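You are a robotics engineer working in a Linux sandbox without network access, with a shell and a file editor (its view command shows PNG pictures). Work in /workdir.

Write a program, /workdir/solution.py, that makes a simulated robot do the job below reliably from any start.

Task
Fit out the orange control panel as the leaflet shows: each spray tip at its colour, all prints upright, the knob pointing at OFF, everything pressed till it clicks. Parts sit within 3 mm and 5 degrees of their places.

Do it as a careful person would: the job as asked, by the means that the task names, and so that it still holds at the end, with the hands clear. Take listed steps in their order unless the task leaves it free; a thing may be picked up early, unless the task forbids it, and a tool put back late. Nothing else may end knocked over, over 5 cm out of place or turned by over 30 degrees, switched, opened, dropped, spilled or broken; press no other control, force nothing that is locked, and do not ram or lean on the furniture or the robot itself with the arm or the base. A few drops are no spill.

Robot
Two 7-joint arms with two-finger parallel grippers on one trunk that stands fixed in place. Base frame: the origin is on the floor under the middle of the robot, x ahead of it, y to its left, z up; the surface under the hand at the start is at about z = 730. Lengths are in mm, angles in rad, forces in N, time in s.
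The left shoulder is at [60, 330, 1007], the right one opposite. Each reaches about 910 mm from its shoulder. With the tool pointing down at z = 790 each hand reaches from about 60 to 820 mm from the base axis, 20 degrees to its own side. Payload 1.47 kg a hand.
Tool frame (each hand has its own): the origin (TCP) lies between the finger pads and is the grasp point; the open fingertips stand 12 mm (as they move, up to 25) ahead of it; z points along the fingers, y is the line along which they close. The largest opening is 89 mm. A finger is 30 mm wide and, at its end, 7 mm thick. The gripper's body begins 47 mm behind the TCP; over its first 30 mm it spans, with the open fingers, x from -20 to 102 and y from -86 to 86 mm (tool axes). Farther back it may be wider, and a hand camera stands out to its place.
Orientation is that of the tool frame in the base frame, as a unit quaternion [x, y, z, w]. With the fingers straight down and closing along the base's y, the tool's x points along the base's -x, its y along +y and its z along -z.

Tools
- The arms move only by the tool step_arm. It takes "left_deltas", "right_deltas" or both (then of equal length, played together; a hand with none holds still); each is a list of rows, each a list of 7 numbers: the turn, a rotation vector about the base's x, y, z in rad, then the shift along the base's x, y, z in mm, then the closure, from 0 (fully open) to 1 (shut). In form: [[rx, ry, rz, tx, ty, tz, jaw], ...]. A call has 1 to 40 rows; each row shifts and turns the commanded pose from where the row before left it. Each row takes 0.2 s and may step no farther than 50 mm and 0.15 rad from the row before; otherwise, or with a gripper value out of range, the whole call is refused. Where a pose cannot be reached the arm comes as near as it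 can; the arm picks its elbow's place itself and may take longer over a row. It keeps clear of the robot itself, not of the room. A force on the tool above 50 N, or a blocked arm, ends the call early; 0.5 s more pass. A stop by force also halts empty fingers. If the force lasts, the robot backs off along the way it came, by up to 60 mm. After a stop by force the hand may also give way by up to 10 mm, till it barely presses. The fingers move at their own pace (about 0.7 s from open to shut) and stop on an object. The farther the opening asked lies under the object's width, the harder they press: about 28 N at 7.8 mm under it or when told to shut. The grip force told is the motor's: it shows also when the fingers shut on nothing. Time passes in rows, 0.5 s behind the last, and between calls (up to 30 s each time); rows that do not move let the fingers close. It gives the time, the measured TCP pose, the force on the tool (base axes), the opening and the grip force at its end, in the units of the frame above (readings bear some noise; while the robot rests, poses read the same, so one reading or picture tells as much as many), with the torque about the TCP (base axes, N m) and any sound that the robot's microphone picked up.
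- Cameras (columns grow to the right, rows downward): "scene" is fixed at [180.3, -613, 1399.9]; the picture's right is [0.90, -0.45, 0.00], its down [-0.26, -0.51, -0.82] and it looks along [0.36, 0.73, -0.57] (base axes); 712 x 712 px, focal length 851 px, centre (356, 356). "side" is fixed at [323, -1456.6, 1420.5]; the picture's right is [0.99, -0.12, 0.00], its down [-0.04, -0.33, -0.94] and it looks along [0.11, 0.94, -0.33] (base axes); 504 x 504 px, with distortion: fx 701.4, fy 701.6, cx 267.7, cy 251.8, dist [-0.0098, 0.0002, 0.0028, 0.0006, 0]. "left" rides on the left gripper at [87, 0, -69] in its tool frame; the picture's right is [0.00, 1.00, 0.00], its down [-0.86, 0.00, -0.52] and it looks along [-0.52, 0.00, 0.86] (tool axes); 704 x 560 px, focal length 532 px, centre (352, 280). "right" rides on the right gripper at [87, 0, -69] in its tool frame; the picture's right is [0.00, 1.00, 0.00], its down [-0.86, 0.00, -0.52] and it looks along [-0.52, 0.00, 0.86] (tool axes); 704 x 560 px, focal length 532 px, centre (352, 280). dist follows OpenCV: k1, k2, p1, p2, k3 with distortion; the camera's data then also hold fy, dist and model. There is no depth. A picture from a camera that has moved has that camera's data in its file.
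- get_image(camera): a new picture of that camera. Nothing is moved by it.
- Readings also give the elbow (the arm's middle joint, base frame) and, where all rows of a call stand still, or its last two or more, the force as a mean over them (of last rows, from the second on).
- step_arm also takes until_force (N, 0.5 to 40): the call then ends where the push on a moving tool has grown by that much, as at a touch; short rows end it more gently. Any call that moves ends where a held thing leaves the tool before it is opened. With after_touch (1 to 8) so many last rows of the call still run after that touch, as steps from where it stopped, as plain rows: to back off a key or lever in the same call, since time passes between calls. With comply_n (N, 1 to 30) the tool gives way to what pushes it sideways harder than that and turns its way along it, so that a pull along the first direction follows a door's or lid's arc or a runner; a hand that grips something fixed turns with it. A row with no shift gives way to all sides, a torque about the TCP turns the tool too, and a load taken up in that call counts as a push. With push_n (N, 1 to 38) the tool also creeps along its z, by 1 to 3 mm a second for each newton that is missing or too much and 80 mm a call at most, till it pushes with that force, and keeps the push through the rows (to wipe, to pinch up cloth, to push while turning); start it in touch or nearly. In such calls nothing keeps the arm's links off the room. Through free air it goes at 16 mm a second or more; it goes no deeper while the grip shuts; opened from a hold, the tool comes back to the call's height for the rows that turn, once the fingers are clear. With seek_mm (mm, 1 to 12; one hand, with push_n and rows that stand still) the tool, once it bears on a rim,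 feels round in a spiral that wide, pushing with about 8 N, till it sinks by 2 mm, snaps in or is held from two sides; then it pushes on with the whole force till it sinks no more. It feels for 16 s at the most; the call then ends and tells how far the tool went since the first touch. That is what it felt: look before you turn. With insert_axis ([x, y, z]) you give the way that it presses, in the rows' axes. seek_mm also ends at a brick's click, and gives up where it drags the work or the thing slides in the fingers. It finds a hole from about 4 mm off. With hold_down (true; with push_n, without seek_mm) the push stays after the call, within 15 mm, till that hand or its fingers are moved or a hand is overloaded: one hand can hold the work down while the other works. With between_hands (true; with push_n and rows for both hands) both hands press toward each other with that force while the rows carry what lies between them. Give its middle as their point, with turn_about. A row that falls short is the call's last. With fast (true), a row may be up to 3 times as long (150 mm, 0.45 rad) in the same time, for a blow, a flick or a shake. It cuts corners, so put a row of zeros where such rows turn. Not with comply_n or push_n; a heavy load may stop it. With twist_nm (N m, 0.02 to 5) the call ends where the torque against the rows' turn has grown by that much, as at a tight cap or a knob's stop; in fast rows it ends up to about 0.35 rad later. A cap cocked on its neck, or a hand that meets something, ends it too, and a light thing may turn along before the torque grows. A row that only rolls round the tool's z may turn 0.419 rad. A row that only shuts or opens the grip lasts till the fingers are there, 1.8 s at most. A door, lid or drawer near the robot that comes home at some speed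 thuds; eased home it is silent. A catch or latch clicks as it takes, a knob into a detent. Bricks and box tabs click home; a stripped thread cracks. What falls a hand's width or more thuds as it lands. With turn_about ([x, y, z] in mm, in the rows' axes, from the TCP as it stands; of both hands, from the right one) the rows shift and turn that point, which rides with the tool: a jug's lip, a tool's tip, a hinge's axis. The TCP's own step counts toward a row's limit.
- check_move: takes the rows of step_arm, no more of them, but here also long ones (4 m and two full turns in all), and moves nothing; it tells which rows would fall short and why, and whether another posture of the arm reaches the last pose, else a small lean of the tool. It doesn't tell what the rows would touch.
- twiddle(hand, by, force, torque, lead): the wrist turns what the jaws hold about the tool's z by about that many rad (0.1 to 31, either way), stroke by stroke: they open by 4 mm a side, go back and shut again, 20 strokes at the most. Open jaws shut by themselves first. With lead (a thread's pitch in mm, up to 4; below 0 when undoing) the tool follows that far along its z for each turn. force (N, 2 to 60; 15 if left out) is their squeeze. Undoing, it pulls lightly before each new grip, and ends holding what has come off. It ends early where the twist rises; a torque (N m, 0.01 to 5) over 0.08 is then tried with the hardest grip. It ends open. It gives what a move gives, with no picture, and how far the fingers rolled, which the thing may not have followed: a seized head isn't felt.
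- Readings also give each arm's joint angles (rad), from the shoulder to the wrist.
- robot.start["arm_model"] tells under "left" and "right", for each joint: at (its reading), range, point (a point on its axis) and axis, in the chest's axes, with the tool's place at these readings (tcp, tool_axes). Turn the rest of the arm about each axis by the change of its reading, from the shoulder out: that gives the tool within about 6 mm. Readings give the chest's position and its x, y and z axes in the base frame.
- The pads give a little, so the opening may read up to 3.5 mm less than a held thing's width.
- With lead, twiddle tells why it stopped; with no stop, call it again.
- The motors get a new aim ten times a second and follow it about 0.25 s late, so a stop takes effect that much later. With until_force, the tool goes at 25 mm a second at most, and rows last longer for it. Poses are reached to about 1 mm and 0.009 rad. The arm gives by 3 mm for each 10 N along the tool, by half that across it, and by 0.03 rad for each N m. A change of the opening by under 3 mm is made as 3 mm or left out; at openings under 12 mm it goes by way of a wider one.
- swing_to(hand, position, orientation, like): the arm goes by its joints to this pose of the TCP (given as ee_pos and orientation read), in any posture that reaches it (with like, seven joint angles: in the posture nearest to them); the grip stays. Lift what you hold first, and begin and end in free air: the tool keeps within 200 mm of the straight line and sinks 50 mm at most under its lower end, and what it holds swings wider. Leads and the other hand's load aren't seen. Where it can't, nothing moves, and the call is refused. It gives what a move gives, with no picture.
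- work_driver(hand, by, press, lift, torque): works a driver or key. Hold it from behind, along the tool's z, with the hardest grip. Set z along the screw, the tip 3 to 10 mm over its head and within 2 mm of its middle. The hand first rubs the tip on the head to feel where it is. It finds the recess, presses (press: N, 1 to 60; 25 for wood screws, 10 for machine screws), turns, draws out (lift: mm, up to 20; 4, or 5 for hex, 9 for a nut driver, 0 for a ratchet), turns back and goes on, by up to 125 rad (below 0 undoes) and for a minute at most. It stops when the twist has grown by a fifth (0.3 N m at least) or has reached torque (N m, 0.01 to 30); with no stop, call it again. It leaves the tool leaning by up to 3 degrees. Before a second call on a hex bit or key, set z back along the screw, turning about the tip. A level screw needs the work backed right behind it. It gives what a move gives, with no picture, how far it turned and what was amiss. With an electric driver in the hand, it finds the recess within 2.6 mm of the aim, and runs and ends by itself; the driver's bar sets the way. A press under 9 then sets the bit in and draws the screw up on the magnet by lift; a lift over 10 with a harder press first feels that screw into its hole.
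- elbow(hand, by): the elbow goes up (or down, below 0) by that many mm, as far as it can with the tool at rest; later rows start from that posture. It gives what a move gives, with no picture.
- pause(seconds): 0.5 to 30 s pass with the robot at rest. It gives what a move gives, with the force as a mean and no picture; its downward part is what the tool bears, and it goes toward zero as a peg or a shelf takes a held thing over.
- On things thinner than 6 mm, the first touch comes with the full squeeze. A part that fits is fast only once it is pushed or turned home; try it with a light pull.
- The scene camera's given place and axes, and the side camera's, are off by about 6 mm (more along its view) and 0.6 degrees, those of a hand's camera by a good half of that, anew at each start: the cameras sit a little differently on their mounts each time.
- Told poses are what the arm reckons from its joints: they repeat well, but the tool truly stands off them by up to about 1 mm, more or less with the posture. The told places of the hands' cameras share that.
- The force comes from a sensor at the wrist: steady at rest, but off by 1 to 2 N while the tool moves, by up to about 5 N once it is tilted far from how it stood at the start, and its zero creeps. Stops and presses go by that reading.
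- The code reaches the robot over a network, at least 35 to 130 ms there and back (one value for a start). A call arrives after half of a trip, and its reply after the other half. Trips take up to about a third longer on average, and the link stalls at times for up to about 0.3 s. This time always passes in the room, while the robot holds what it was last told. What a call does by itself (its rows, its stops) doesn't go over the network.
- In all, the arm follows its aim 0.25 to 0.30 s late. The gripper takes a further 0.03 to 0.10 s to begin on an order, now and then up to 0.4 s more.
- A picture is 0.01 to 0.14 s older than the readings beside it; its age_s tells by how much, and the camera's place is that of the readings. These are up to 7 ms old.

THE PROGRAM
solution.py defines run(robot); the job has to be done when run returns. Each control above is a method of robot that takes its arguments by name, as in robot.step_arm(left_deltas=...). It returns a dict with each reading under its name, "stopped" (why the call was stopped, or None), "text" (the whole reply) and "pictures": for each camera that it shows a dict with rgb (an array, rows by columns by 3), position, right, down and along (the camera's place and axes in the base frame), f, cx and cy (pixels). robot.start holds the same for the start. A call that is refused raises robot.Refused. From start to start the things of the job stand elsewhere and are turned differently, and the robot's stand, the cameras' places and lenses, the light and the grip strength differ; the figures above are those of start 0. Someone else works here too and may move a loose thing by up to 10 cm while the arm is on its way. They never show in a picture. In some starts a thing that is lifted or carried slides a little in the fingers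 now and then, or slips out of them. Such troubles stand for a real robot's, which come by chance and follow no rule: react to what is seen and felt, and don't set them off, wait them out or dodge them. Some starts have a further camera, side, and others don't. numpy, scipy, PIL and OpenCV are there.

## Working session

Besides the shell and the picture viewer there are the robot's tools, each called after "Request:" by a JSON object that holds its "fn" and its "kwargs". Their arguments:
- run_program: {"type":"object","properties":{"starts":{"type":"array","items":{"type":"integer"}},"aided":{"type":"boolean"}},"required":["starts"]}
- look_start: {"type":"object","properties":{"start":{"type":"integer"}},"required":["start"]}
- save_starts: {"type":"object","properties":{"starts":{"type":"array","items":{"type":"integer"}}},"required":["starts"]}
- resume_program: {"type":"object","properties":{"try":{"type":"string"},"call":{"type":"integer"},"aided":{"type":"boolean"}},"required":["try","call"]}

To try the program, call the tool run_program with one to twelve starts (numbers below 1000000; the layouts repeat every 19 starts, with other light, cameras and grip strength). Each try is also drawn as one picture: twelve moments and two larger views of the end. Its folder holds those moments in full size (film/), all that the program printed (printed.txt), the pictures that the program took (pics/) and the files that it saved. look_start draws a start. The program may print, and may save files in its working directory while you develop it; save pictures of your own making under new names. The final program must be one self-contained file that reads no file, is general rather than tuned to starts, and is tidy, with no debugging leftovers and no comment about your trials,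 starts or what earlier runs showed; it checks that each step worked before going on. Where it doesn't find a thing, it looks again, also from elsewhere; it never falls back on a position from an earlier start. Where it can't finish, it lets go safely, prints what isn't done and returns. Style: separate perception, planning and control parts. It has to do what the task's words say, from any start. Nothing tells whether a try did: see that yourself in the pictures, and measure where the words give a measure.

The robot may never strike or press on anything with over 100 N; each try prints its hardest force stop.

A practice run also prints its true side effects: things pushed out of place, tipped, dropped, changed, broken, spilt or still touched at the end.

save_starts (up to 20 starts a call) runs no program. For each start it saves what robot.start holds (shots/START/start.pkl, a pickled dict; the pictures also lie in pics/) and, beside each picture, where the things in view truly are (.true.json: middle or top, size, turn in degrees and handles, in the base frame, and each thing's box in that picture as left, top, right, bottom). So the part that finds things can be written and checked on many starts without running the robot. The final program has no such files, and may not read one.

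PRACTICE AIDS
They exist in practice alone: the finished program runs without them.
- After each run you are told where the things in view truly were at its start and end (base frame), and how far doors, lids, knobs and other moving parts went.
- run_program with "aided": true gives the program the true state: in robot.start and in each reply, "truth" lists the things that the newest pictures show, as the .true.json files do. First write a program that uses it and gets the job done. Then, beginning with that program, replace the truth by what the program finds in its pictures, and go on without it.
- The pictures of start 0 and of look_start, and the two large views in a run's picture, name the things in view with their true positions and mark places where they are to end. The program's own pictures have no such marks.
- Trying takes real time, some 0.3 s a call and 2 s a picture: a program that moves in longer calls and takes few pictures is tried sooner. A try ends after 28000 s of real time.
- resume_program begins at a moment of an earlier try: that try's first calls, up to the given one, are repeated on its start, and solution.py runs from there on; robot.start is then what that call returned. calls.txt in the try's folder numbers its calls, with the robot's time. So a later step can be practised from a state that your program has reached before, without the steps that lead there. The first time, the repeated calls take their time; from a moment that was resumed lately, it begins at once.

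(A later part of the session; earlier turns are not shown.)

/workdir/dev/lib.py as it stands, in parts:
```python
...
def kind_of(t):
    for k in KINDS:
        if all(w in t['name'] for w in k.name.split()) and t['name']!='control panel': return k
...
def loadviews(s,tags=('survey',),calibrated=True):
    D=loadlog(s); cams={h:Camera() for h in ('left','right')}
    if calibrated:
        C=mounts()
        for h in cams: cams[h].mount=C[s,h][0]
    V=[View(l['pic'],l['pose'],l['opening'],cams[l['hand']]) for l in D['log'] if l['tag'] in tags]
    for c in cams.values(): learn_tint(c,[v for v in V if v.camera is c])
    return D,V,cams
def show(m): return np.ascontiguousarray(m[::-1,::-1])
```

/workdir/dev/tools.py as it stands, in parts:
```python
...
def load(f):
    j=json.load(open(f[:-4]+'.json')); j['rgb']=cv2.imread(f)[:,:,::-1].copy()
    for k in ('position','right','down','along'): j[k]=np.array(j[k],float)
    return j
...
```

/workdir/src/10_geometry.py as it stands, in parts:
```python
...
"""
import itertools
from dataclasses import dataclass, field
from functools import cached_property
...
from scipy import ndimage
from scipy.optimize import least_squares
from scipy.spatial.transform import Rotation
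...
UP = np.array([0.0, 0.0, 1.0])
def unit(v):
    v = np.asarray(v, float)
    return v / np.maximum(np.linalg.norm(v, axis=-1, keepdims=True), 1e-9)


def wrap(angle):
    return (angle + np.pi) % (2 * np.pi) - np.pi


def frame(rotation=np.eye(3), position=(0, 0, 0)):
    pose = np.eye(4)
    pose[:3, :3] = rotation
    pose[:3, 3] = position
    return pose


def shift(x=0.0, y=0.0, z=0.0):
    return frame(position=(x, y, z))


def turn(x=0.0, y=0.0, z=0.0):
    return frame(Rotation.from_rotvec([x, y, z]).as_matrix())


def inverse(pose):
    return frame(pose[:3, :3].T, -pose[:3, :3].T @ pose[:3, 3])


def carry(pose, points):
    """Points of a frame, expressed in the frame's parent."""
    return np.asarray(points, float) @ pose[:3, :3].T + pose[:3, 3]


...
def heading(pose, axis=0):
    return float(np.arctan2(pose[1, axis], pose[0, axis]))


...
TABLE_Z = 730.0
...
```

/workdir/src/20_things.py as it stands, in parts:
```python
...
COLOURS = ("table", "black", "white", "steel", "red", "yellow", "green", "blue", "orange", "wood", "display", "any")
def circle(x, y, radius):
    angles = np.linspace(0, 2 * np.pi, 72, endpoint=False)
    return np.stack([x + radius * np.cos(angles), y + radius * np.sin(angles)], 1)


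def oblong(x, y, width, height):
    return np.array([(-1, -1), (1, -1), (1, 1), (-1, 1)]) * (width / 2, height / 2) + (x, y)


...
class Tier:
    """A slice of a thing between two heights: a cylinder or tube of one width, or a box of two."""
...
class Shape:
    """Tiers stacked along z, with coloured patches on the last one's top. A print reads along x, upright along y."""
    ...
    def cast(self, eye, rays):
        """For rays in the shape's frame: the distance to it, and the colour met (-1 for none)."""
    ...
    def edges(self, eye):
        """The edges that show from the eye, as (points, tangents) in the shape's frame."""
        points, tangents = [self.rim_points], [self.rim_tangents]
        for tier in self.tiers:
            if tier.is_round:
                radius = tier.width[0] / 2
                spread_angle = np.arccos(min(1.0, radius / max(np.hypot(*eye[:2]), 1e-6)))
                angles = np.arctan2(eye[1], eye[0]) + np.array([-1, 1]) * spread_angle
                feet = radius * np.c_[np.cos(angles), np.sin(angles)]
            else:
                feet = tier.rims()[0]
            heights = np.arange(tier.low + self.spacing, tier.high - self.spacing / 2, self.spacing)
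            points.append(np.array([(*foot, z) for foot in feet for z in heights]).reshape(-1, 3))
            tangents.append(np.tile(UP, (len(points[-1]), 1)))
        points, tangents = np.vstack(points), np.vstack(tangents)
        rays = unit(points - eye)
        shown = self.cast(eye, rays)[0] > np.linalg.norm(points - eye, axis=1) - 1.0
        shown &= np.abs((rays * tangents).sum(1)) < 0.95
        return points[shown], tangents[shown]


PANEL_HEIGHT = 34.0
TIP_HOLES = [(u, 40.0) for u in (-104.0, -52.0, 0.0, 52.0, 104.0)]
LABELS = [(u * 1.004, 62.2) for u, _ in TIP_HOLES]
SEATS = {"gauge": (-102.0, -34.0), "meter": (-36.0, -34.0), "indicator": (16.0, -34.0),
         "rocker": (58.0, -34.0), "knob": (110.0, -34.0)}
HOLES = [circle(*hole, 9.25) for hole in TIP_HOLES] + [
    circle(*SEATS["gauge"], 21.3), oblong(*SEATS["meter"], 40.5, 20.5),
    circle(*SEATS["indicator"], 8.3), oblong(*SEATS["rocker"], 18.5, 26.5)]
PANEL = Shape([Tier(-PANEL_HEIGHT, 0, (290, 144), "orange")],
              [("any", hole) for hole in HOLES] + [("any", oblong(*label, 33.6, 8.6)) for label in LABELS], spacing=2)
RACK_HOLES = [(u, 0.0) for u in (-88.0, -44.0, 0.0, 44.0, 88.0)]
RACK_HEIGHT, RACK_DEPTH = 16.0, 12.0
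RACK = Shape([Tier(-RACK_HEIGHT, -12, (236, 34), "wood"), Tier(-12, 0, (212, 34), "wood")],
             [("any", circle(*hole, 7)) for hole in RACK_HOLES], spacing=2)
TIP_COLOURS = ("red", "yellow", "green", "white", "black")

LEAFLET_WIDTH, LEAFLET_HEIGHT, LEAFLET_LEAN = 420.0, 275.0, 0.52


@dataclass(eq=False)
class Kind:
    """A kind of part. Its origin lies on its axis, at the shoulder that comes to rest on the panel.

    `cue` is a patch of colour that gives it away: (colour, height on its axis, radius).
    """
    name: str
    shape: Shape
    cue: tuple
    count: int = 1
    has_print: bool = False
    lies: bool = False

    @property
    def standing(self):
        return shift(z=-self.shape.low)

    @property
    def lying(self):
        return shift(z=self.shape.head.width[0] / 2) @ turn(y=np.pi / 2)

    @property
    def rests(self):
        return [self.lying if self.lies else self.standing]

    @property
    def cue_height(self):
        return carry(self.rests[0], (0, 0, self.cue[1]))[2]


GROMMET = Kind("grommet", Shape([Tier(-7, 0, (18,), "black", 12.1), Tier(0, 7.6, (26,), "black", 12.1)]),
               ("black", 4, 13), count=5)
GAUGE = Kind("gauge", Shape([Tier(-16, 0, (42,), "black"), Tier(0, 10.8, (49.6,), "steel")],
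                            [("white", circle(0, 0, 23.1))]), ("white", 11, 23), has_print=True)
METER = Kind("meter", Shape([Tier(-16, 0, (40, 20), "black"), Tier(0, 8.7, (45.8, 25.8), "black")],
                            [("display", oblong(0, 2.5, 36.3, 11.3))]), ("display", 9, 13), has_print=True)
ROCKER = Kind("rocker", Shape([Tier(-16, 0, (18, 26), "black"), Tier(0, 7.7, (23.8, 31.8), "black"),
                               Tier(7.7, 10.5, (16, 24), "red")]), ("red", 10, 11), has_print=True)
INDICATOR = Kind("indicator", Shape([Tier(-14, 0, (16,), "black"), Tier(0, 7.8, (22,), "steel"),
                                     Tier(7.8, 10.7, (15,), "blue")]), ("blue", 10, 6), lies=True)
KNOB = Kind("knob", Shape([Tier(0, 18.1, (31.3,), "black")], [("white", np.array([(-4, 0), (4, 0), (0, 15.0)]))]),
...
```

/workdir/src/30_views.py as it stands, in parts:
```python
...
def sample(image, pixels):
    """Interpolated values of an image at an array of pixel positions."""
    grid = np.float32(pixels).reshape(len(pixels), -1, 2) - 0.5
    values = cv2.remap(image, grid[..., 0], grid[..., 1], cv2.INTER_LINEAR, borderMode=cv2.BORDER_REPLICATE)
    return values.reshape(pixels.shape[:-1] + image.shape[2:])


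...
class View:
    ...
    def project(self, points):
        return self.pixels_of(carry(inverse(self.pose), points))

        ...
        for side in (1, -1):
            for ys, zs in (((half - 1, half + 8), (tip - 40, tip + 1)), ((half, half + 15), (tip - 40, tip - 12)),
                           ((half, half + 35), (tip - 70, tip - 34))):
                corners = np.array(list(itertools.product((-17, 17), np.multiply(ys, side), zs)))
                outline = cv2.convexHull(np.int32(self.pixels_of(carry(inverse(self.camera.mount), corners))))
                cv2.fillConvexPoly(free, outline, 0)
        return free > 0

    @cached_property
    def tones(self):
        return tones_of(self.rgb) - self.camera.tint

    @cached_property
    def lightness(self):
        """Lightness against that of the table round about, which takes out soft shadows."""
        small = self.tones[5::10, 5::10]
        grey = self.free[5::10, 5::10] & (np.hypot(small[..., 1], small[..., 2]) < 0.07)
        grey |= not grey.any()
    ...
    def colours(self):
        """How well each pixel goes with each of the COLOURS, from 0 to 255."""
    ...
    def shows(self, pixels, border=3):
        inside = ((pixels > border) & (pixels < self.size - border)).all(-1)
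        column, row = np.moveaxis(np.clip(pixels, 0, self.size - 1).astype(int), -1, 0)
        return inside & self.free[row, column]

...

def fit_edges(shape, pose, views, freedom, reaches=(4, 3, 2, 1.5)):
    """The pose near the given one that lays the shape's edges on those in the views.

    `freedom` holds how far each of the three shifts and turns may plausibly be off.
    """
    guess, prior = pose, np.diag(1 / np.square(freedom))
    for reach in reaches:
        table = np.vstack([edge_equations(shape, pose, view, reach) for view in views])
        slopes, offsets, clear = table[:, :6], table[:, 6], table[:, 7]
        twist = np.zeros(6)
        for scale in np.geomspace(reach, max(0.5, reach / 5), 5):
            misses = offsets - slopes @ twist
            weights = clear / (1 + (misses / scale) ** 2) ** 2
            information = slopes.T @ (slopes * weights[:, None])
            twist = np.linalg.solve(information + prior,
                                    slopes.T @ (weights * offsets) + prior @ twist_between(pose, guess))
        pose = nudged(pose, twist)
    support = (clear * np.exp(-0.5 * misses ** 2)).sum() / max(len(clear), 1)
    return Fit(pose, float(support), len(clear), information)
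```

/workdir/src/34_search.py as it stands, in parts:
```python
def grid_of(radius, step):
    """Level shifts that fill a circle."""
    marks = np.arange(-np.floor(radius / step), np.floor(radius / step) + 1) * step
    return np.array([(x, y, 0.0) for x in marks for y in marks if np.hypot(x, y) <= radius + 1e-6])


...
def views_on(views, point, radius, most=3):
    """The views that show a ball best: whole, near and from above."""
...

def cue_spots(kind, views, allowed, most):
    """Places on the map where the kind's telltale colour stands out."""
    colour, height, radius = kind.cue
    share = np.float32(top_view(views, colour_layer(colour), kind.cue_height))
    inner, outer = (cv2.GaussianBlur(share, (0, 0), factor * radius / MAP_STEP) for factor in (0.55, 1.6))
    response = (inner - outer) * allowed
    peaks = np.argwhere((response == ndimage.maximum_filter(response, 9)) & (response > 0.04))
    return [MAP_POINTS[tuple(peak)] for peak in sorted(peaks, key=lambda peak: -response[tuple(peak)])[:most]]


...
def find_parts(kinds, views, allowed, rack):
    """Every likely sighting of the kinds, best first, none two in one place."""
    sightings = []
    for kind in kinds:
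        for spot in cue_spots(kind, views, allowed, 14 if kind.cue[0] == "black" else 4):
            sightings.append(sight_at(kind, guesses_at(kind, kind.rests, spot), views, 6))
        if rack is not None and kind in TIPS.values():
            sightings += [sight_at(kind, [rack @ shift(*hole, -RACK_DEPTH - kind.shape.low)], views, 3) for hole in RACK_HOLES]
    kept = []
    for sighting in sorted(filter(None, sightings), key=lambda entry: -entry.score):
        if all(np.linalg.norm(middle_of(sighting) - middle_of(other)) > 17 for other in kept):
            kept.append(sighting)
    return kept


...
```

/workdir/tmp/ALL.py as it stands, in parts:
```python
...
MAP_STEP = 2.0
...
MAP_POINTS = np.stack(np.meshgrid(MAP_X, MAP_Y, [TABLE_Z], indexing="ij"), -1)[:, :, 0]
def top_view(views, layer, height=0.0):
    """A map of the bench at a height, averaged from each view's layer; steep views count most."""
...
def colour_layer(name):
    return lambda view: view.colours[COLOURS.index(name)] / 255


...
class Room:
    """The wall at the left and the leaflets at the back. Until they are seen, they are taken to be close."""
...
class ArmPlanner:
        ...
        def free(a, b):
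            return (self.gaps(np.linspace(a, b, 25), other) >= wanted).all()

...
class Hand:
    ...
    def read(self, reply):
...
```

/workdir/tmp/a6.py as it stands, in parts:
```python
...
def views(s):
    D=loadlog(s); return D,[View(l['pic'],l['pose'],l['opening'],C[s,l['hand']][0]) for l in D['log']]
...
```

View /workdir/tmp/m1.jpg

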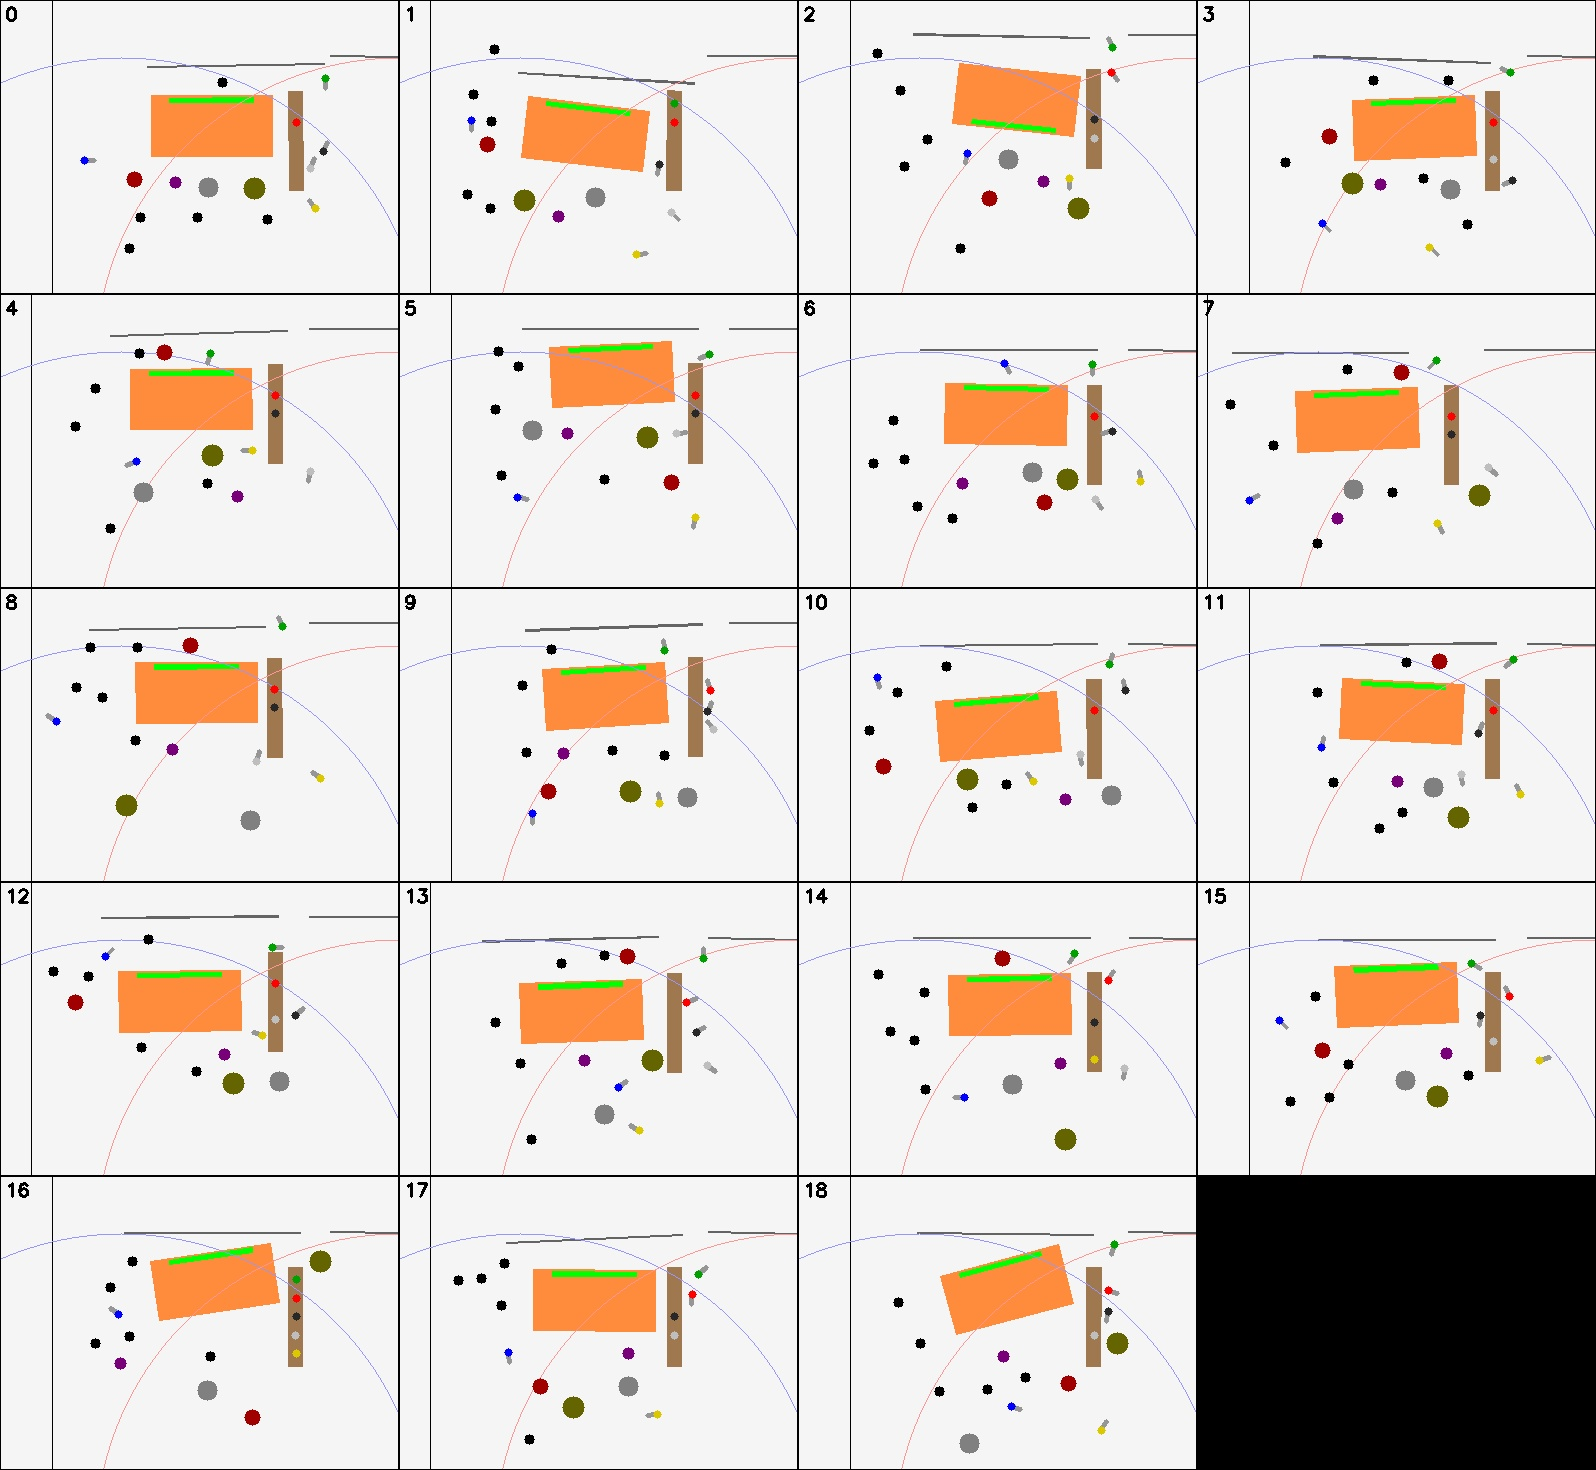

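```bash
cd /workdir && cat dev/tools.py; sed -n 1,200p runs/005_start0/printed.txt | cut -c1-420 | head -60; ls runs/004_start0/pics
```

```text
import numpy as np, cv2, json
def load(f):
    j=json.load(open(f[:-4]+'.json')); j['rgb']=cv2.imread(f)[:,:,::-1].copy()
    for k in ('position','right','down','along'): j[k]=np.array(j[k],float)
    return j
def proj(c,P):
    d=np.asarray(P,float)-c['position']; z=d@c['along']
    return np.stack([c['cx']+c['f']*(d@c['right'])/z,c['cy']+c['f']*(d@c['down'])/z],-1)
def rect(c,o,ex,ey,xr,yr,s,grid=10,gamma=1.0):
    xs=np.arange(xr[0],xr[1],1/s); ys=np.arange(yr[1],yr[0],-1/s)
    P=np.asarray(o,float)+xs[None,:,None]*np.asarray(ex,float)+ys[:,None,None]*np.asarray(ey,float)
    uv=proj(c,P).astype(np.float32)-0.5
    src=(255*(c['rgb'][:,:,::-1]/255.)**gamma).astype(np.uint8)
    im=cv2.remap(src,uv[...,0],uv[...,1],cv2.INTER_CUBIC)
    if grid:
        ov=im.copy()
        for x in range(int(np.ceil(xr[0]/grid))*grid,int(xr[1]),grid):
            u=int(round((x-xr[0])*s)); cv2.line(ov,(u,0),(u,im.shape[0]),(0,255,0),1); 
        for y in range(int(np.ceil(yr[0]/grid))*grid,int(yr[1]),grid):
            v=int(round((yr[1]-y)*s)); cv2.line(ov,(0,v),(im.shape[1],v),(0,255,0),1)
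        im=cv2.addWeighted(im,0.75,ov,0.25,0)
        for x in range(int(np.ceil(xr[0]/grid))*grid,int(xr[1]),grid): cv2.putText(im,str(x),(int((x-xr[0])*s)+1,10),0,0.35,(0,255,255),1)
        for y in range(int(np.ceil(yr[0]/grid))*grid,int(yr[1]),grid): cv2.putText(im,str(y),(1,int((yr[1]-y)*s)-1),0,0.35,(0,255,255),1)
    return im
swing left [0.24 0.41 0.   1.85 0.   0.88 1.88] 0.0 -> [0.232, 0.414, 0.005, 1.845, -0.003, 0.885, 1.881] err [-0.2 -0.2 -0.2] [ 0.001  0.001 -0.   ] t 4.0 None []
0 [0.4,-0.4,0.1] [0.3,-0.3,0.0] [1.0,0.5,0.1] [1.0,0.6,0.0] [1.0,0.6,0.0] [1.9,0.1,0.3] [1.9,0.1,0.1] [1.9,0.1,0.1] [1.9,0.1,0.1] [1.9,0.1,0.1] [1.9,0.1,0.1] [2.8,-0.4,0.1] [2.7,-0.4,0.0] [1.9,0.1,-0.5] [1.9,0.1,-0.2] [1.9,0.1,-0.3] [1.9,0.1,-0.3] [1.9,0.1,-0.3] [1.9,0.1,-0.3] [0.8,0.7,-0.1] [0.9,0.6,0.0] [0.9,0.6,0.0] [0.9,0.6,0.0] [0.9,0.6,0.0]
1 [0.9,0.6,0.0] [0.9,0.6,0.0] [-0.1,1.0,-0.1] [0.0,1.0,0.0] [0.0,1.0,0.0] [0.0,1.0,0.0] [0.6,2.0,0.1] [0.6,1.9,0.0] [0.6,1.8,0.1] [0.6,1.8,0.1] [0.6,1.8,0.1] [0.6,1.9,0.1] [0.6,1.9,0.1] [0.6,1.9,0.1] [0.6,1.8,0.1] [0.6,1.8,0.1] [0.6,1.8,0.1] [0.6,1.9,0.1] [-0.1,0.8,0.0] [-0.1,1.0,0.1] [-0.1,0.9,0.0] [-0.1,0.9,0.0] [-0.1,1.0,0.0] [0.4,-0.4,0.1]
2 [0.4,-0.4,0.0] [0.2,-0.5,0.9] [0.3,-0.5,0.9] [0.3,-0.5,0.9] [0.3,-0.5,0.9] [0.3,-0.5,0.9] [0.3,-0.3,2.1] [0.4,-0.3,2.1] [0.3,-0.3,2.1] [0.4,-0.3,2.1] [0.4,-0.3,2.1] [0.4,-0.4,2.7] [0.5,-0.4,2.7] [0.8,0.6,1.8] [0.8,0.5,1.9] [0.8,0.5,1.9] [0.8,0.5,1.9] [0.8,0.5,1.8] [1.0,0.4,0.9] [0.8,0.5,0.7] [0.8,0.4,0.7] [0.8,0.5,0.7] [0.8,0.5,0.7] [0.8,0.5,0.7]
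servo [-0.6,-0.1,-0.5] [-0.1,-0.3,-0.1] [-0.1,-0.2,0.0] [-0.1,-0.3,0.0] [-0.1,-0.3,0.0] [-0.1,-0.3,0.0] [0.5,0.7,0.1] [0.1,-0.3,-0.1]
servo [-0.8,-0.4,-0.4] [-0.2,0.6,-0.5] [0.6,-0.1,0.8] [-1.0,-0.4,-0.6] [0.6,0.1,0.6] [0.4,0.0,-0.8] [0.2,0.2,0.3] [0.1,0.2,0.2]
servo [-0.4,0.2,-0.7] [-0.1,0.1,-0.3] [-0.2,-0.8,1.0] [0.2,0.6,-0.4] [0.1,0.4,-0.1] [-0.5,-0.9,-0.2] [0.0,0.4,0.8] [0.1,0.5,-0.1]
servo [-0.2,-0.5,0.3] [-0.2,0.6,-0.1] [-0.5,-0.2,-0.4] [0.9,0.2,-0.3] [-0.7,-0.4,0.7] [-0.3,0.7,-0.5] [0.9,0.2,0.7] [-1.1,-0.2,-0.9]
servo [-0.3,0.2,-0.3] [-0.3,0.1,-0.3] [0.1,0.1,0.8] [-0.0,0.2,-0.1] [-0.1,0.2,-0.1] [-0.1,0.2,-0.1] [-0.1,0.2,-0.1] [-0.1,0.2,-0.1]
servo [-0.2,0.6,0.2] [-0.7,-0.2,0.2] [0.7,0.3,-1.0] [-0.8,-0.4,0.4] [0.6,0.3,0.0] [-0.6,-0.2,0.2] [-0.6,-0.1,0.0] [0.6,0.3,0.0]
[0.239, 0.408, 0.002, 1.859, -0.002, 0.874, 1.885] [597.  197.6 848.2] [0.681, 0.732, 0.0, 0.0]
[0.239, 0.408, 0.002, 1.859, -0.002, 0.874, 1.885] [597.0, 197.5, 848.3] [0.681, 0.732, 0.0, 0.0]
[0.241, 0.412, 0.002, 1.854, -0.002, 0.876, 1.887] [597.9 197.  848. ] [0.681, 0.732, 0.0, 0.0]
[0.241, 0.412, 0.002, 1.854, -0.002, 0.876, 1.887] [597.9, 197.0, 848.1] [0.681, 0.732, 0.0, 0.0]
[0.239, 0.415, 0.002, 1.848, -0.002, 0.878, 1.885] [599.4 197.3 848.1] [0.681, 0.732, 0.0, 0.0]
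[0.239, 0.415, 0.002, 1.848, -0.002, 0.878, 1.885] [599.3, 197.2, 848.2] [0.681, 0.732, 0.0, 0.0]
[0.239, 0.417, 0.002, 1.843, -0.002, 0.88, 1.885] [600.1 196.9 848.1] [0.681, 0.732, 0.0, 0.0]
[0.239, 0.417, 0.002, 1.843, -0.002, 0.88, 1.885] [600.0, 197.0, 848.1] [0.681, 0.732, 0.0, 0.0]
[] [0.424, -0.305, -0.344, 2.548, -0.133, 0.887, -2.361]
000_left.json
000_left.png
000_right.json
000_right.png
000_scene.json
000_scene.png
000_side.json
000_side.png
009_left.json
009_left.png
016_left.json
016_left.png
022_left.json
022_left.png
075_left.json
075_left.png
082_left.json
082_left.png
120_left.json
120_left.png
127_left.json
127_left.png
133_left.json
133_left.png
191_left.json
191_left.png
197_left.json
197_left.png
233_left.json
233_left.png
240_left.json
240_left.png
246_left.json
246_left.png
301_left.json
301_left.png
307_left.json
307_left.png
343_left.json
343_left.png
349_left.json
349_left.png
354_left.json
354_left.png
409_left.json
409_left.png
415_left.json
415_left.png
449_left.json
449_left.png
456_left.json
456_left.png
461_left.json
461_left.png
515_left.json
515_left.png
521_left.json
521_left.png
557_right.json
557_right.png
563_right.json
563_right.png
568_right.json
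568_right.png
```

```bash
cd /workdir && cat tmp/b3.py; cut -c1-700 runs/004_start0/printed.txt | head -30
```

```text
exec(open('dev/lib.py').read())
TR=pickle.load(open('tmp/truth.pkl','rb'))
def ortho(v,P,r,sc):
    xs,ys=np.meshgrid(np.arange(-r,r,1/sc)+.5/sc,np.arange(r,-r,-1/sc)-.5/sc)
    return sample(v.rgb,v.project(carry(P,np.stack([xs,ys,0*xs],-1))))
acc={}
for s in range(19):
    D,V,cams=loadviews(s,('survey','panel'))
    for k in (GAUGE,ROCKER,METER,KNOB):
        p=[p for n,p in TR[s] if n==k.name][0]; t=[t for t in D['truth'] if kind_of(t) is k][0]
        for v in views_on(V,p[:3,3],k.shape.radius,2):
            q=fit_edges(k.shape,p,[v],(2,2,.01,1e-4,1e-4,1e-4),(2,1.5)).pose
            q=shift(*q[:3,3])@turn(z=np.radians(t['yaw']))@shift(z=k.shape.high)
            r=25 if k in (GAUGE,METER) else 50/3
            im=ortho(v,q,r,200/r)[:400,:400]; acc.setdefault(k.name,[]).append(im/np.percentile(im,98))
ims=[]
for k,a in acc.items():
    im=(np.mean(a,0).clip(0,1)*255).astype(np.uint8)[...,::-1].copy(); r=25 if k in ('gauge','meter') else 50/3
    for m in range(-25,26,5):
        u=int(200+m*200/r); cv2.line(im,(u,0),(u,12),(0,255,0)); cv2.line(im,(0,u),(12,u),(0,255,0))
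    ims.append(im)
cv2.imwrite('tmp/m1.jpg',np.hstack(ims))
swing right [-1.07 -0.88  0.6   2.52  0.46  1.43  2.41] 0.0 -> [-1.059, -0.878, 0.592, 2.519, 0.45, 1.422, 2.416] err [0.1 0.2 0.2] [ 0.    -0.004  0.002] t 6.3 None []
swing left [ 0.73 -0.35 -0.6   2.61 -0.26  0.85 -2.81] 0.0 -> [0.408, -0.325, -0.323, 2.569, -0.157, 0.866, -2.332] err [12.9 18.6 18.2] [ 0.008 -0.026  0.607] t 14.3 stopped (left hand): the arm was blocked (forearm on something outside); the commanded pose is now the measured one ['the left forearm leant on something, up to 52 N', 'hardest press of base, trunk or arm so far: 52 N', 'stops so far: 1', 'stopped (left hand): the arm was blocked (forearm on something outside); the commanded pose is now the measured one']
grommet grip 21.2 6.9 [-1.   0.4  3.1] ['hardest press of base, trunk or arm so far: 52 N', 'stops so far: 1']
swing left [-0.27  0.63  0.6   1.52 -0.38  1.1  -2.73] 0.0 -> [-0.271, 0.634, 0.595, 1.525, -0.38, 1.101, -2.735] err [-0.5  0.  -0.4] [ 0.     0.    -0.004] t 2.3 None ['hardest press of base, trunk or arm so far: 52 N', 'stops so far: 1']
flush at 799.6 tip on panel at 788.6
grommet op 26.0 801.0:0['hardest press of base, trunk or arm so far: 52 N', 'stops so far: 1'] 800.0:0['hardest press of base, trunk or arm so far: 52 N', 'stops so far: 1'] 799.8:0['hardest press of base, trunk or arm so far: 52 N', 'stops so far: 1'] 798.6:0['hardest press of base, trunk or arm so far: 52 N', 'stops so far: 1'] 798.6:2['hardest press of base, trunk or arm so far: 52 N', 'stops so far: 1'] 797.2:0['hardest press of base, trunk or arm so far: 52 N', 'stops so far: 1'] 796.5:0['hardest press of base, trunk or arm so far: 52 N', 'stops so far: 1'] 795.5:0['hardest press of base, trunk or arm so far: 52 N', 'stops so far: 1'] 794.8:1['hardest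 press of base, trunk or arm so far:
['hardest press of base, trunk or arm so far: 52 N', 'stops so far: 1']
grommet press op 0.0 797.8:2['hardest press of base, trunk or arm so far: 52 N', 'stops so far: 1'] 797.8:3['hardest press of base, trunk or arm so far: 52 N', 'stops so far: 1'] 797.8:3['hardest press of base, trunk or arm so far: 52 N', 'stops so far: 1'] 797.8:4['hardest press of base, trunk or arm so far: 52 N', 'stops so far: 1'] 797.8:6['hardest press of base, trunk or arm so far: 52 N', 'stops so far: 1'] 797.7:7['hardest press of base, trunk or arm so far: 52 N', 'stops so far: 1'] 797.7:9(-3,1)['hardest press of base, trunk or arm so far: 52 N', 'stops so far: 1'] 797.7:9(-3,1)['hardest press of base, trunk or arm so far: 52 N', 'stops so far: 1'] 797.7:11(-4,1)['hardest press of ba
swing left [ 0.47  0.09  0.    2.2   0.    0.85 -1.12] 0.0 -> [0.41, 0.086, 0.056, 2.204, -0.007, 0.846, -1.117] err [-0.2  0.2  0.3] [-0.003 -0.003  0.   ] t 2.6 None ['hardest press of base, trunk or arm so far: 52 N', 'stops so far: 1']
gauge grip 49.9 21.5 [-0.4  0.   0. ] ['hardest press of base, trunk or arm so far: 52 N', 'stops so far: 1']
swing left [0.21 0.32 0.   1.89 0.   0.93 1.78] 0.0 -> [0.258, 0.318, -0.051, 1.892, 0.019, 0.935, 1.765] err [-0.4 -0.2 -0.4] [ 0.001  0.004 -0.006] t 4.2 None ['hardest press of base, trunk or arm so far: 52 N', 'stops so far: 1']
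flush at 807.3 tip on panel at 786.3
gauge op 50.8 808.3:0['hardest press of base, trunk or arm so far: 52 N', 'stops so far: 1'] 808.5:0['hardest press of base, trunk or arm so far: 52 N', 'stops so far: 1'] 807.1:0['hardest press of base, trunk or arm so far: 52 N', 'stops so far: 1'] 807.0:0['hardest press of base, trunk or arm so far: 52 N', 'stops so far: 1'] 806.9:3['hardest press of base, trunk or arm so far: 52 N', 'stops so far: 1'] 806.9:5['hardest press of base, trunk or arm so far: 52 N', 'stops so far: 1'] 806.9:5['hardest press of base, trunk or arm so far: 52 N', 'stops so far: 1'] 806.8:7(-2,1)['hardest press of base, trunk or arm so far: 52 N', 'stops so far: 1'] 806.8:9(-3,1)['hardest press of base, trunk or a
['hardest press of base, trunk or arm so far: 52 N', 'stops so far: 1']
gauge press op 0.0 813.3:0['hardest press of base, trunk or arm so far: 52 N', 'stops so far: 1'] 813.2:2['hardest press of base, trunk or arm so far: 52 N', 'stops so far: 1'] 813.1:4['hardest press of base, trunk or arm so far: 52 N', 'stops so far: 1'] 813.0:6['hardest press of base, trunk or arm so far: 52 N', 'stops so far: 1'] 813.0:6['hardest press of base, trunk or arm so far: 52 N', 'stops so far: 1'] 812.9:7['hardest press of base, trunk or arm so far: 52 N', 'stops so far: 1'] 812.9:8(-2,0)['hardest press of base, trunk or arm so far: 52 N', 'stops so far: 1'] 812.8:10(-3,0)['hardest press of base, trunk or arm so far: 52 N', 'stops so far: 1'] 812.8:10(-3,0)['hardest press of bas
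swing left [ 0.07  0.    0.    2.31  0.    0.83 -2.51] 0.0 -> [-0.051, 0.0, 0.122, 2.309, 0.0, 0.833, -2.513] err [ 0.3 -0.1  0.4] [-0.002 -0.001  0.001] t 5.6 None ['hardest press of base, trunk or arm so far: 52 N', 'stops so far: 1']
rocker grip 16.8 0.0 [-0.7 -0.1  3.5] ['hardest press of base, trunk or arm so far: 52 N', 'stops so far: 1']
swing left [0.48 0.49 0.   1.63 0.   1.02 0.48] 0.0 -> [0.483, 0.489, -0.005, 1.635, 0.002, 1.016, 0.475] err [0.1 0.1 0.4] [ 0.    -0.004 -0.002] t 4.2 None ['hardest press of base, trunk or arm so far: 52 N', 'stops so far: 1']
flush at 811.7 tip on panel at 788.7
rocker op 17.2 812.5:0['hardest press of base, trunk or arm so far: 52 N', 'stops so far: 1'] 811.2:0['hardest press of base, trunk or arm so far: 52 N', 'stops so far: 1'] 811.3:0['hardest press of base, trunk or arm so far: 52 N', 'stops so far: 1'] 810.5:0['hardest press of base, trunk or arm so far: 52 N', 'stops so far: 1'] 809.0:0['hardest press of base, trunk or arm so far: 52 N', 'stops so far: 1'] 808.0:0['hardest press of base, trunk or arm so far: 52 N', 'stops so far: 1'] 808.1:0['hardest press of base, trunk or arm so far: 52 N', 'stops so far: 1'] 807.1:0['hardest press of base, trunk or arm so far: 52 N', 'stops so far: 1'] 806.0:0['hardest press of base, trunk or arm so far: 
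['hardest press of base, trunk or arm so far: 52 N', 'stops so far: 1']
rocker press op 0.0 788.2:2['hardest press of base, trunk or arm so far: 52 N', 'stops so far: 1'] 788.2:4['hardest press of base, trunk or arm so far: 52 N', 'stops so far: 1'] 788.2:4['hardest press of base, trunk or arm so far: 52 N', 'stops so far: 1'] 788.2:6(-2,1)['hardest press of base, trunk or arm so far: 52 N', 'stops so far: 1'] 788.2:8(-3,2)['hardest press of base, trunk or arm so far: 52 N', 'stops so far: 1'] 788.2:9(-3,2)['hardest press of base, trunk or arm so far: 52 N', 'stops so far: 1'] 788.2:9(-3,2)['hardest press of base, trunk or arm so far: 52 N', 'stops so far: 1'] 788.2:11(-4,2)['hardest press of base, trunk or arm so far: 52 N', 'stops so far: 1'] 788.2:12(-3,2)['h
swing left [ 0.29  0.03  0.    2.27  0.    0.84 -2.06] 0.0 -> [0.194, 0.033, 0.099, 2.271, 0.0, 0.838, -2.063] err [-0.6  0.4 -0.1] [-0.004  0.     0.   ] t 3.6 None ['hardest press of base, trunk or arm so far: 52 N', 'stops so far: 1']
knob grip 31.5 21.8 [-0.5 -0.1 -0.1] ['hardest press of base, trunk or arm so far: 52 N', 'stops so far: 1']
swing left [ 0.55  0.58  0.    1.49  0.    1.07 -2.59] 0.0 -> [0.567, 0.583, -0.019, 1.487, 0.009, 1.072, -2.594] err [ 0.4 -0.2 -0.1] [ 0.002 -0.002 -0.002] t 1.9 None ['hardest press of base, trunk or arm so far: 52 N', 'stops so far: 1']
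flush at 795.3 tip on panel at 788.3
knob op 31.3 808.8:0['hardest press of base, trunk or arm so far: 52 N', 'stops so far: 1'] 807.7:0['hardest press of base, trunk or arm so far: 52 N', 'stops so far: 1'] 807.7:2['hardest press of base, trunk or arm so far: 52 N', 'stops so far: 1'] 807.6:3['hardest press of base, trunk or arm so far: 52 N', 'stops so far: 1'] 807.6:4['hardest press of base, trunk or arm so far: 52 N', 'stops so far: 1'] 807.6:6['hardest press of base, trunk or arm so far: 52 N', 'stops so far: 1'] 807.6:7['hardest press of base, trunk or arm so far: 52 N', 'stops so far: 1'] 807.6:7['hardest press of base, trunk or arm so far: 52 N', 'stops so far: 1'] 807.6:8['hardest press of base, trunk or arm so far: 52
['hardest press of base, trunk or arm so far: 52 N', 'stops so far: 1']
knob press op 0.0 821.8:1['hardest press of base, trunk or arm so far: 52 N', 'stops so far: 1'] 821.2:2['hardest press of base, trunk or arm so far: 52 N', 'stops so far: 1'] 821.2:2['hardest press of base, trunk or arm so far: 52 N', 'stops so far: 1'] 821.2:4['hardest press of base, trunk or arm so far: 52 N', 'stops so far: 1'] 821.1:5['hardest press of base, trunk or arm so far: 52 N', 'stops so far: 1'] 821.1:7['hardest press of base, trunk or arm so far: 52 N', 'stops so far: 1'] 821.1:7['hardest press of base, trunk or arm so far: 52 N', 'stops so far: 1'] 821.1:8['hardest press of base, trunk or arm so far: 52 N', 'stops so far: 1'] 821.2:9['hardest press of base, trunk or arm so fa
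swing left [ 0.1   0.31  0.6   1.97 -0.22  0.92 -2.65] 0.0 -> [0.096, 0.311, 0.604, 1.97, -0.218, 0.923, -2.648] err [-0.3  0.4 -0.1] [ 0.     0.    -0.001] t 1.5 None ['hardest press of base, trunk or arm so far: 52 N', 'stops so far: 1']
```

```bash
cd /workdir && python3 - <<'E'
import re
p='src/20_things.py'; s=open(p).read()
s=s.replace('''        return points[shown], tangents[shown]


PANEL_HEIGHT''','''        return points[shown], tangents[shown]


class Assembly:
    """Shapes that are fixed to one another, each with its pose in the common frame."""

    def __init__(self, pieces):
        self.pieces = pieces

    def edges(self, eye):
        edges = [(pose, *shape.edges(carry(inverse(pose), eye))) for shape, pose in self.pieces]
        points = np.vstack([carry(pose, points) for pose, points, _ in edges])
        tangents = np.vstack([tangents @ pose[:3, :3].T for pose, _, tangents in edges])
        shown = np.ones(len(points), bool)
        for shape, pose in self.pieces:
            distance = shape.cast(carry(inverse(pose), eye), unit(points - eye) @ pose[:3, :3])[0]
            shown &= distance > np.linalg.norm(points - eye, axis=1) - 1.0
        return points[shown], tangents[shown]


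PANEL_HEIGHT''')
s=s.replace('''RACK_HOLES =''','''SHAFT = Shape([Tier(0, 12, (6,), "steel")])
RACK_HOLES =''')
i=s.index('@dataclass(eq=False)\nclass Kind')
s=s[:i]+'''@dataclass(eq=False)
class Kind:
    """A kind of part. Its origin lies on its axis, at the shoulder that comes to rest on the panel.

    `cue` is a patch of colour that gives it away: (colour, height on its axis, radius).
    `marks` tell which way up its print is: each a list of strokes, lighter than their ground unless `ink` is -1.
    """
    name: str
    shape: Shape
    cue: tuple
    lies: bool = False
    has_print: bool = False
    marks: tuple = ()
    ink: int = 1

    @property
    def entry(self):
        """How far the part slides into its hole, or onto its shaft."""
        return -self.shape.low or SHAFT.high

    @property
    def standing(self):
        return shift(z=-self.shape.low)

    @property
    def inverted(self):
        return shift(z=self.shape.high) @ turn(y=np.pi)

    @property
    def lying(self):
        """The ways to lie on a side."""
        widths = self.shape.head.width
        return [shift(z=widths[k % len(widths)] / 2) @ turn(y=np.pi / 2) @ turn(z=k * np.pi / 2)
                for k in range(1 if self.shape.head.is_round else 4)]

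    @property
    def usual_rests(self):
        return self.lying if self.lies else [self.standing]

    @property
    def all_rests(self):
        return [self.standing, self.inverted, *self.lying]


def letter_o(x, y, radius):
    return [*circle(x, y, radius)[::6], (x + radius, y)]


def letter_f(x, y):
    return [[(x, y - 2.1), (x, y + 2), (x + 2.4, y + 2)], [(x, y), (x + 2.2, y)]]


GROMMET = Kind("grommet", Shape([Tier(-7, 0, (18,), "black", 12.1), Tier(0, 7.6, (26,), "black", 12.1)]),
               ("black", 4, 13))
GAUGE = Kind("gauge", Shape([Tier(-16, 0, (42,), "black"), Tier(0, 10.8, (49.6,), "steel")],
                            [("white", circle(0, 0, 23.1))]), ("white", 11, 23),
             has_print=True, marks=([[(-2, -2), (-12.5, -12.5)]],), ink=-1)
METER = Kind("meter", Shape([Tier(-16, 0, (40, 20), "black"), Tier(0, 8.7, (45.8, 25.8), "black")],
                            [("display", oblong(0, 2.5, 36.3, 11.3))]), ("display", 9, 13), has_print=True)
ROCKER = Kind("rocker", Shape([Tier(-16, 0, (18, 26), "black"), Tier(0, 7.7, (23.8, 31.8), "black"),
                               Tier(7.7, 10.5, (16, 24), "red")]), ("red", 10, 11), has_print=True,
              marks=([letter_o(-2.7, 5.8, 2.2), [(1.2, 3.3), (1.2, 8.3), (4.8, 3.3), (4.8, 8.3)]],
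                     [letter_o(-3.7, -6.9, 1.9), *letter_f(-0.3, -6.9), *letter_f(3.4, -6.9)]))
INDICATOR = Kind("indicator", Shape([Tier(-14, 0, (16,), "black"), Tier(0, 7.8, (22,), "steel"),
                                     Tier(7.8, 10.7, (15,), "blue")]), ("blue", 10, 6), lies=True)
KNOB = Kind("knob", Shape([Tier(0, 18.1, (31.3,), "black")], [("white", np.array([(-4, 0), (4, 0), (0, 15.0)]))]),
            ("black", 12, 16), has_print=True)
TIPS = {colour: Kind(f"{colour} tip", Shape([Tier(-17.8, 0, (11.5,), "steel"), Tier(0, 11, (14.3,), "steel"),
                                             Tier(0, 14.9, (21.9,), colour, 14.3)]), (colour, 8, 10), lies=True)
        for colour in TIP_COLOURS}
KINDS = [GROMMET, METER, GAUGE, ROCKER, INDICATOR, KNOB, *TIPS.values()]


'''
open(p,'w').write(s)

p='src/10_geometry.py'; s=open(p).read()
s=s.replace("import itertools\n","import copy\nimport itertools\n")
open(p,'w').write(s)

p='src/30_views.py'; s=open(p).read()
s=s.replace('''    @cached_property
    def tones(self):''','''    def without(self, things, margin=3):
        """The same view with some things, each a (shape, pose), blanked out."""
        covered = np.zeros(self.free.shape, np.uint8)
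        for shape, pose in things:
            points = carry(pose, shape.rim_points)
            if carry(inverse(self.pose), points)[:, 2].min() > 20:
                cv2.fillConvexPoly(covered, cv2.convexHull(np.int32(self.project(points))), 1)
        view = copy.copy(self)
        view.free = self.free & (cv2.dilate(covered, np.ones((2 * margin + 1,) * 2, np.uint8)) == 0)
        return view

    @cached_property
    def tones(self):''')
s=s.replace('''def fit_edges(shape, pose, views, freedom, reaches=(4, 3, 2, 1.5)):
    """The pose near the given one that lays the shape's edges on those in the views.

    `freedom` holds how far each of the three shifts and turns may plausibly be off.
    """
    guess, prior = pose, np.diag(1 / np.square(freedom))
''','''def fit_edges(shape, pose, views, freedom, reaches=(4, 3, 2, 1.5), axes=np.eye(3)):
    """The pose near the given one that lays the shape's edges on those in the views.

    `freedom` holds how far the shifts along the three axes and the turns about them may plausibly be off.
    """
    both = np.kron(np.eye(2), axes)
    guess, prior = pose, both @ np.diag(1 / np.square(freedom)) @ both.T
''')
open(p,'w').write(s)

p='src/34_search.py'; s=open(p).read()
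s=s.replace('''def cue_spots(kind, views, allowed, most):
    """Places on the map where the kind's telltale colour stands out."""
    colour, height, radius = kind.cue
    share = np.float32(top_view(views, colour_layer(colour), kind.cue_height))''','''def cue_spots(kind, views, allowed, most):
    """Places on the map where the kind's telltale colour stands out."""
    colour, height, radius = kind.cue
    share = np.float32(top_view(views, colour_layer(colour), carry(kind.usual_rests[0], (0, 0, height))[2]))''')
s=s.replace("kind.rests, spot","kind.usual_rests, spot")
open(p,'w').write(s)
E
cat > src/35_prints.py <<'E'


def print_turn(kind, pose, views):
    """How far the part's print is turned about its axis from where the pose has it."""
    is_round = kind.shape.head.is_round
    turns = np.radians(np.arange(0, 360, 0.5) if is_round else [0, 180])
    spins = Rotation.from_rotvec(np.outer(turns, UP)).as_matrix()
    contrast = np.zeros(len(turns))
    for view, strokes in itertools.product(views, kind.marks):
        ends = np.array([pair for stroke in strokes for pair in zip(stroke[:-1], stroke[1:])], float)
        lengths = np.linalg.norm(ends[:, 1] - ends[:, 0], axis=1)
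        points = np.vstack([np.linspace(a, b, int(2 * n) + 1) for (a, b), n in zip(ends, lengths)])
        normals = np.repeat(unit(ends[:, 1] - ends[:, 0])[:, ::-1] * (1, -1), (2 * lengths).astype(int) + 1, 0)
        flanks = points + np.array([0, -1, 1])[:, None, None] * (1.6 if is_round else 1.0) * normals
        flanks = np.dstack([flanks, np.full(flanks.shape[:2], kind.shape.high)])
        found = []
        for slip in grid_of(0.0 if is_round else 1.6, 0.4):
            pixels = view.project(carry(pose, np.einsum("tij,fpj->tfpi", spins, flanks + slip)))
            light = np.log(sample(view.rgb, pixels)[..., 1] + 25)
            ridge = (kind.ink * (light[:, :1] - light[:, 1:])).min(1)
            found.append((np.tanh(ridge / 0.3) * view.shows(pixels[:, 0])).mean(1))
        contrast += np.max(found, 0)
    best = turns[contrast.argmax()]
    off = wrap(turns - best)
    weights = (contrast - 0.5 * contrast.max()).clip(1e-9) * (np.abs(off) < 0.2)
    return best + off @ weights / weights.sum()


def read_labels(panel, views):
    """The colour of the label at each tip's hole."""
    shares = np.zeros((len(LABELS), len(TIP_COLOURS)))
    for row, label in zip(shares, LABELS):
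        points = carry(panel, np.array([*label, 0]) + grid_of(3, 1) * (4, 0.8, 0))
        for view in views_on(views, points.mean(0), 20):
            pixels = view.project(points)
            row += [sample(view.colours[COLOURS.index(name)], pixels[None]).mean() for name in TIP_COLOURS]
    return [TIP_COLOURS[k] for k in linear_sum_assignment(shares, maximize=True)[1]]


class Clutter:
    """Whatever else stands on the bench: the space through which no view shows the bare table."""

    LAYERS = np.arange(2.0, 100.0, 4.0)
    TALLEST = 70.0

    def __init__(self, views, known, open_table):
        bare, other = (np.zeros((len(self.LAYERS), *open_table.shape), np.uint8) for _ in range(2))
        for view in views:
            pixels = view.project(MAP_POINTS)
            seen = view.without(known, margin=6).shows(pixels) & open_table
            table, tape = (sample(view.colours[COLOURS.index(name)], pixels) for name in ("table", "yellow"))
            is_bare = ndimage.median_filter(np.maximum(table, tape), 3) > 100
            eye = view.pose[:3, 3]
            for layer, height in enumerate(self.LAYERS[self.LAYERS < self.TALLEST]):
                shrink = 1 - height / (eye[2] - TABLE_Z)
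                warp = np.c_[shrink * np.eye(2), (1 - shrink) * (eye - MAP_POINTS[0, 0])[1::-1] / MAP_STEP]
                for votes, where in ((bare, seen & is_bare), (other, seen & ~is_bare)):
                    votes[layer] += cv2.warpAffine(np.uint8(where), warp, where.shape[::-1], flags=cv2.INTER_NEAREST)
        filled = np.logical_and.accumulate((other > 0) & (bare == 0), 0)
        filled &= ndimage.binary_opening(filled[3], np.ones((2, 2)))
        self.gaps = np.float32(ndimage.distance_transform_edt(~filled, (4.0, MAP_STEP, MAP_STEP))) - 1.5 if filled.any() else None

    def distance(self, points):
        cells = (points - MAP_POINTS[0, 0] - (0, 0, self.LAYERS[0])) / (MAP_STEP, MAP_STEP, 4.0)
        return ndimage.map_coordinates(self.gaps, np.moveaxis(cells, -1, 0)[[2, 0, 1]], order=1, mode="nearest")


E
sed -i 's/from scipy.optimize import least_squares/from scipy.optimize import least_squares, linear_sum_assignment/' src/10_geometry.py
cat > tmp/c2.py <<'E'
exec(open('dev/lib.py').read())
TR=pickle.load(open('tmp/truth.pkl','rb'))
tiles=[]
for s in map(int,sys.argv[1:]):
    D,V,cams=loadviews(s)
    P,R,wall,leaf,S=pickle.load(open(f'tmp/scene{s}.pkl','rb'))
    out=[]
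    for k in (GAUGE,ROCKER):
        p=[p for n,p,_ in S if n==k.name][0]; t=[t for t in D['truth'] if kind_of(t) is k][0]
        vs=views_on(V,p[:3,3],k.shape.radius,2)
        a=print_turn(k,p,vs); out.append(round(float(np.degrees(wrap(heading(p)+a-np.radians(t['yaw'])))),1))
    parts=[([k for k in KINDS if k.name==n][0].shape,p) for n,p in TR[s][1:]]
    room=Room(wall,leaf); t=time.time()
    C=Clutter(V,[(PANEL,P),(RACK,R)]+parts,room.distance(MAP_POINTS)>8)
    print(s,out,read_labels(P,V),'%.1f'%(time.time()-t))
    H=(C.gaps<0).sum(0)*4
    rgb=top_view(V,lambda v:v.rgb)
    im=rgb.clip(0,255).astype(np.uint8)[...,::-1].copy(); m=H>0
    im[m]=cv2.applyColorMap(np.uint8(H*3.5),cv2.COLORMAP_JET)[m]
    tiles.append(show(im))
while len(tiles)%3: tiles.append(0*tiles[0])
cv2.imwrite('tmp/m1.jpg',np.vstack([np.hstack(tiles[i:i+3]) for i in range(0,len(tiles),3)]))
E
python3 tmp/c2.py 0 1 2 3 4 5 6 7 8
```

```text
0 [6.6, -0.5] ['red', 'yellow', 'green', 'white', 'black'] 3.6
1 [1.4, 0.2] ['red', 'yellow', 'green', 'white', 'black'] 3.3
2 [-1.7, -0.2] ['red', 'yellow', 'green', 'white', 'black'] 3.4
3 [3.7, 0.4] ['red', 'yellow', 'green', 'white', 'black'] 3.4
4 [-0.3, -1.0] ['red', 'yellow', 'green', 'white', 'black'] 3.4
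5 [0.6, 0.6] ['red', 'yellow', 'green', 'white', 'black'] 3.4
6 [-0.5, 0.7] ['red', 'yellow', 'green', 'white', 'black'] 3.4
7 [3.6, -0.0] ['red', 'yellow', 'green', 'white', 'black'] 3.3
8 [56.0, -0.7] ['red', 'yellow', 'green', 'white', 'black'] 3.5
```

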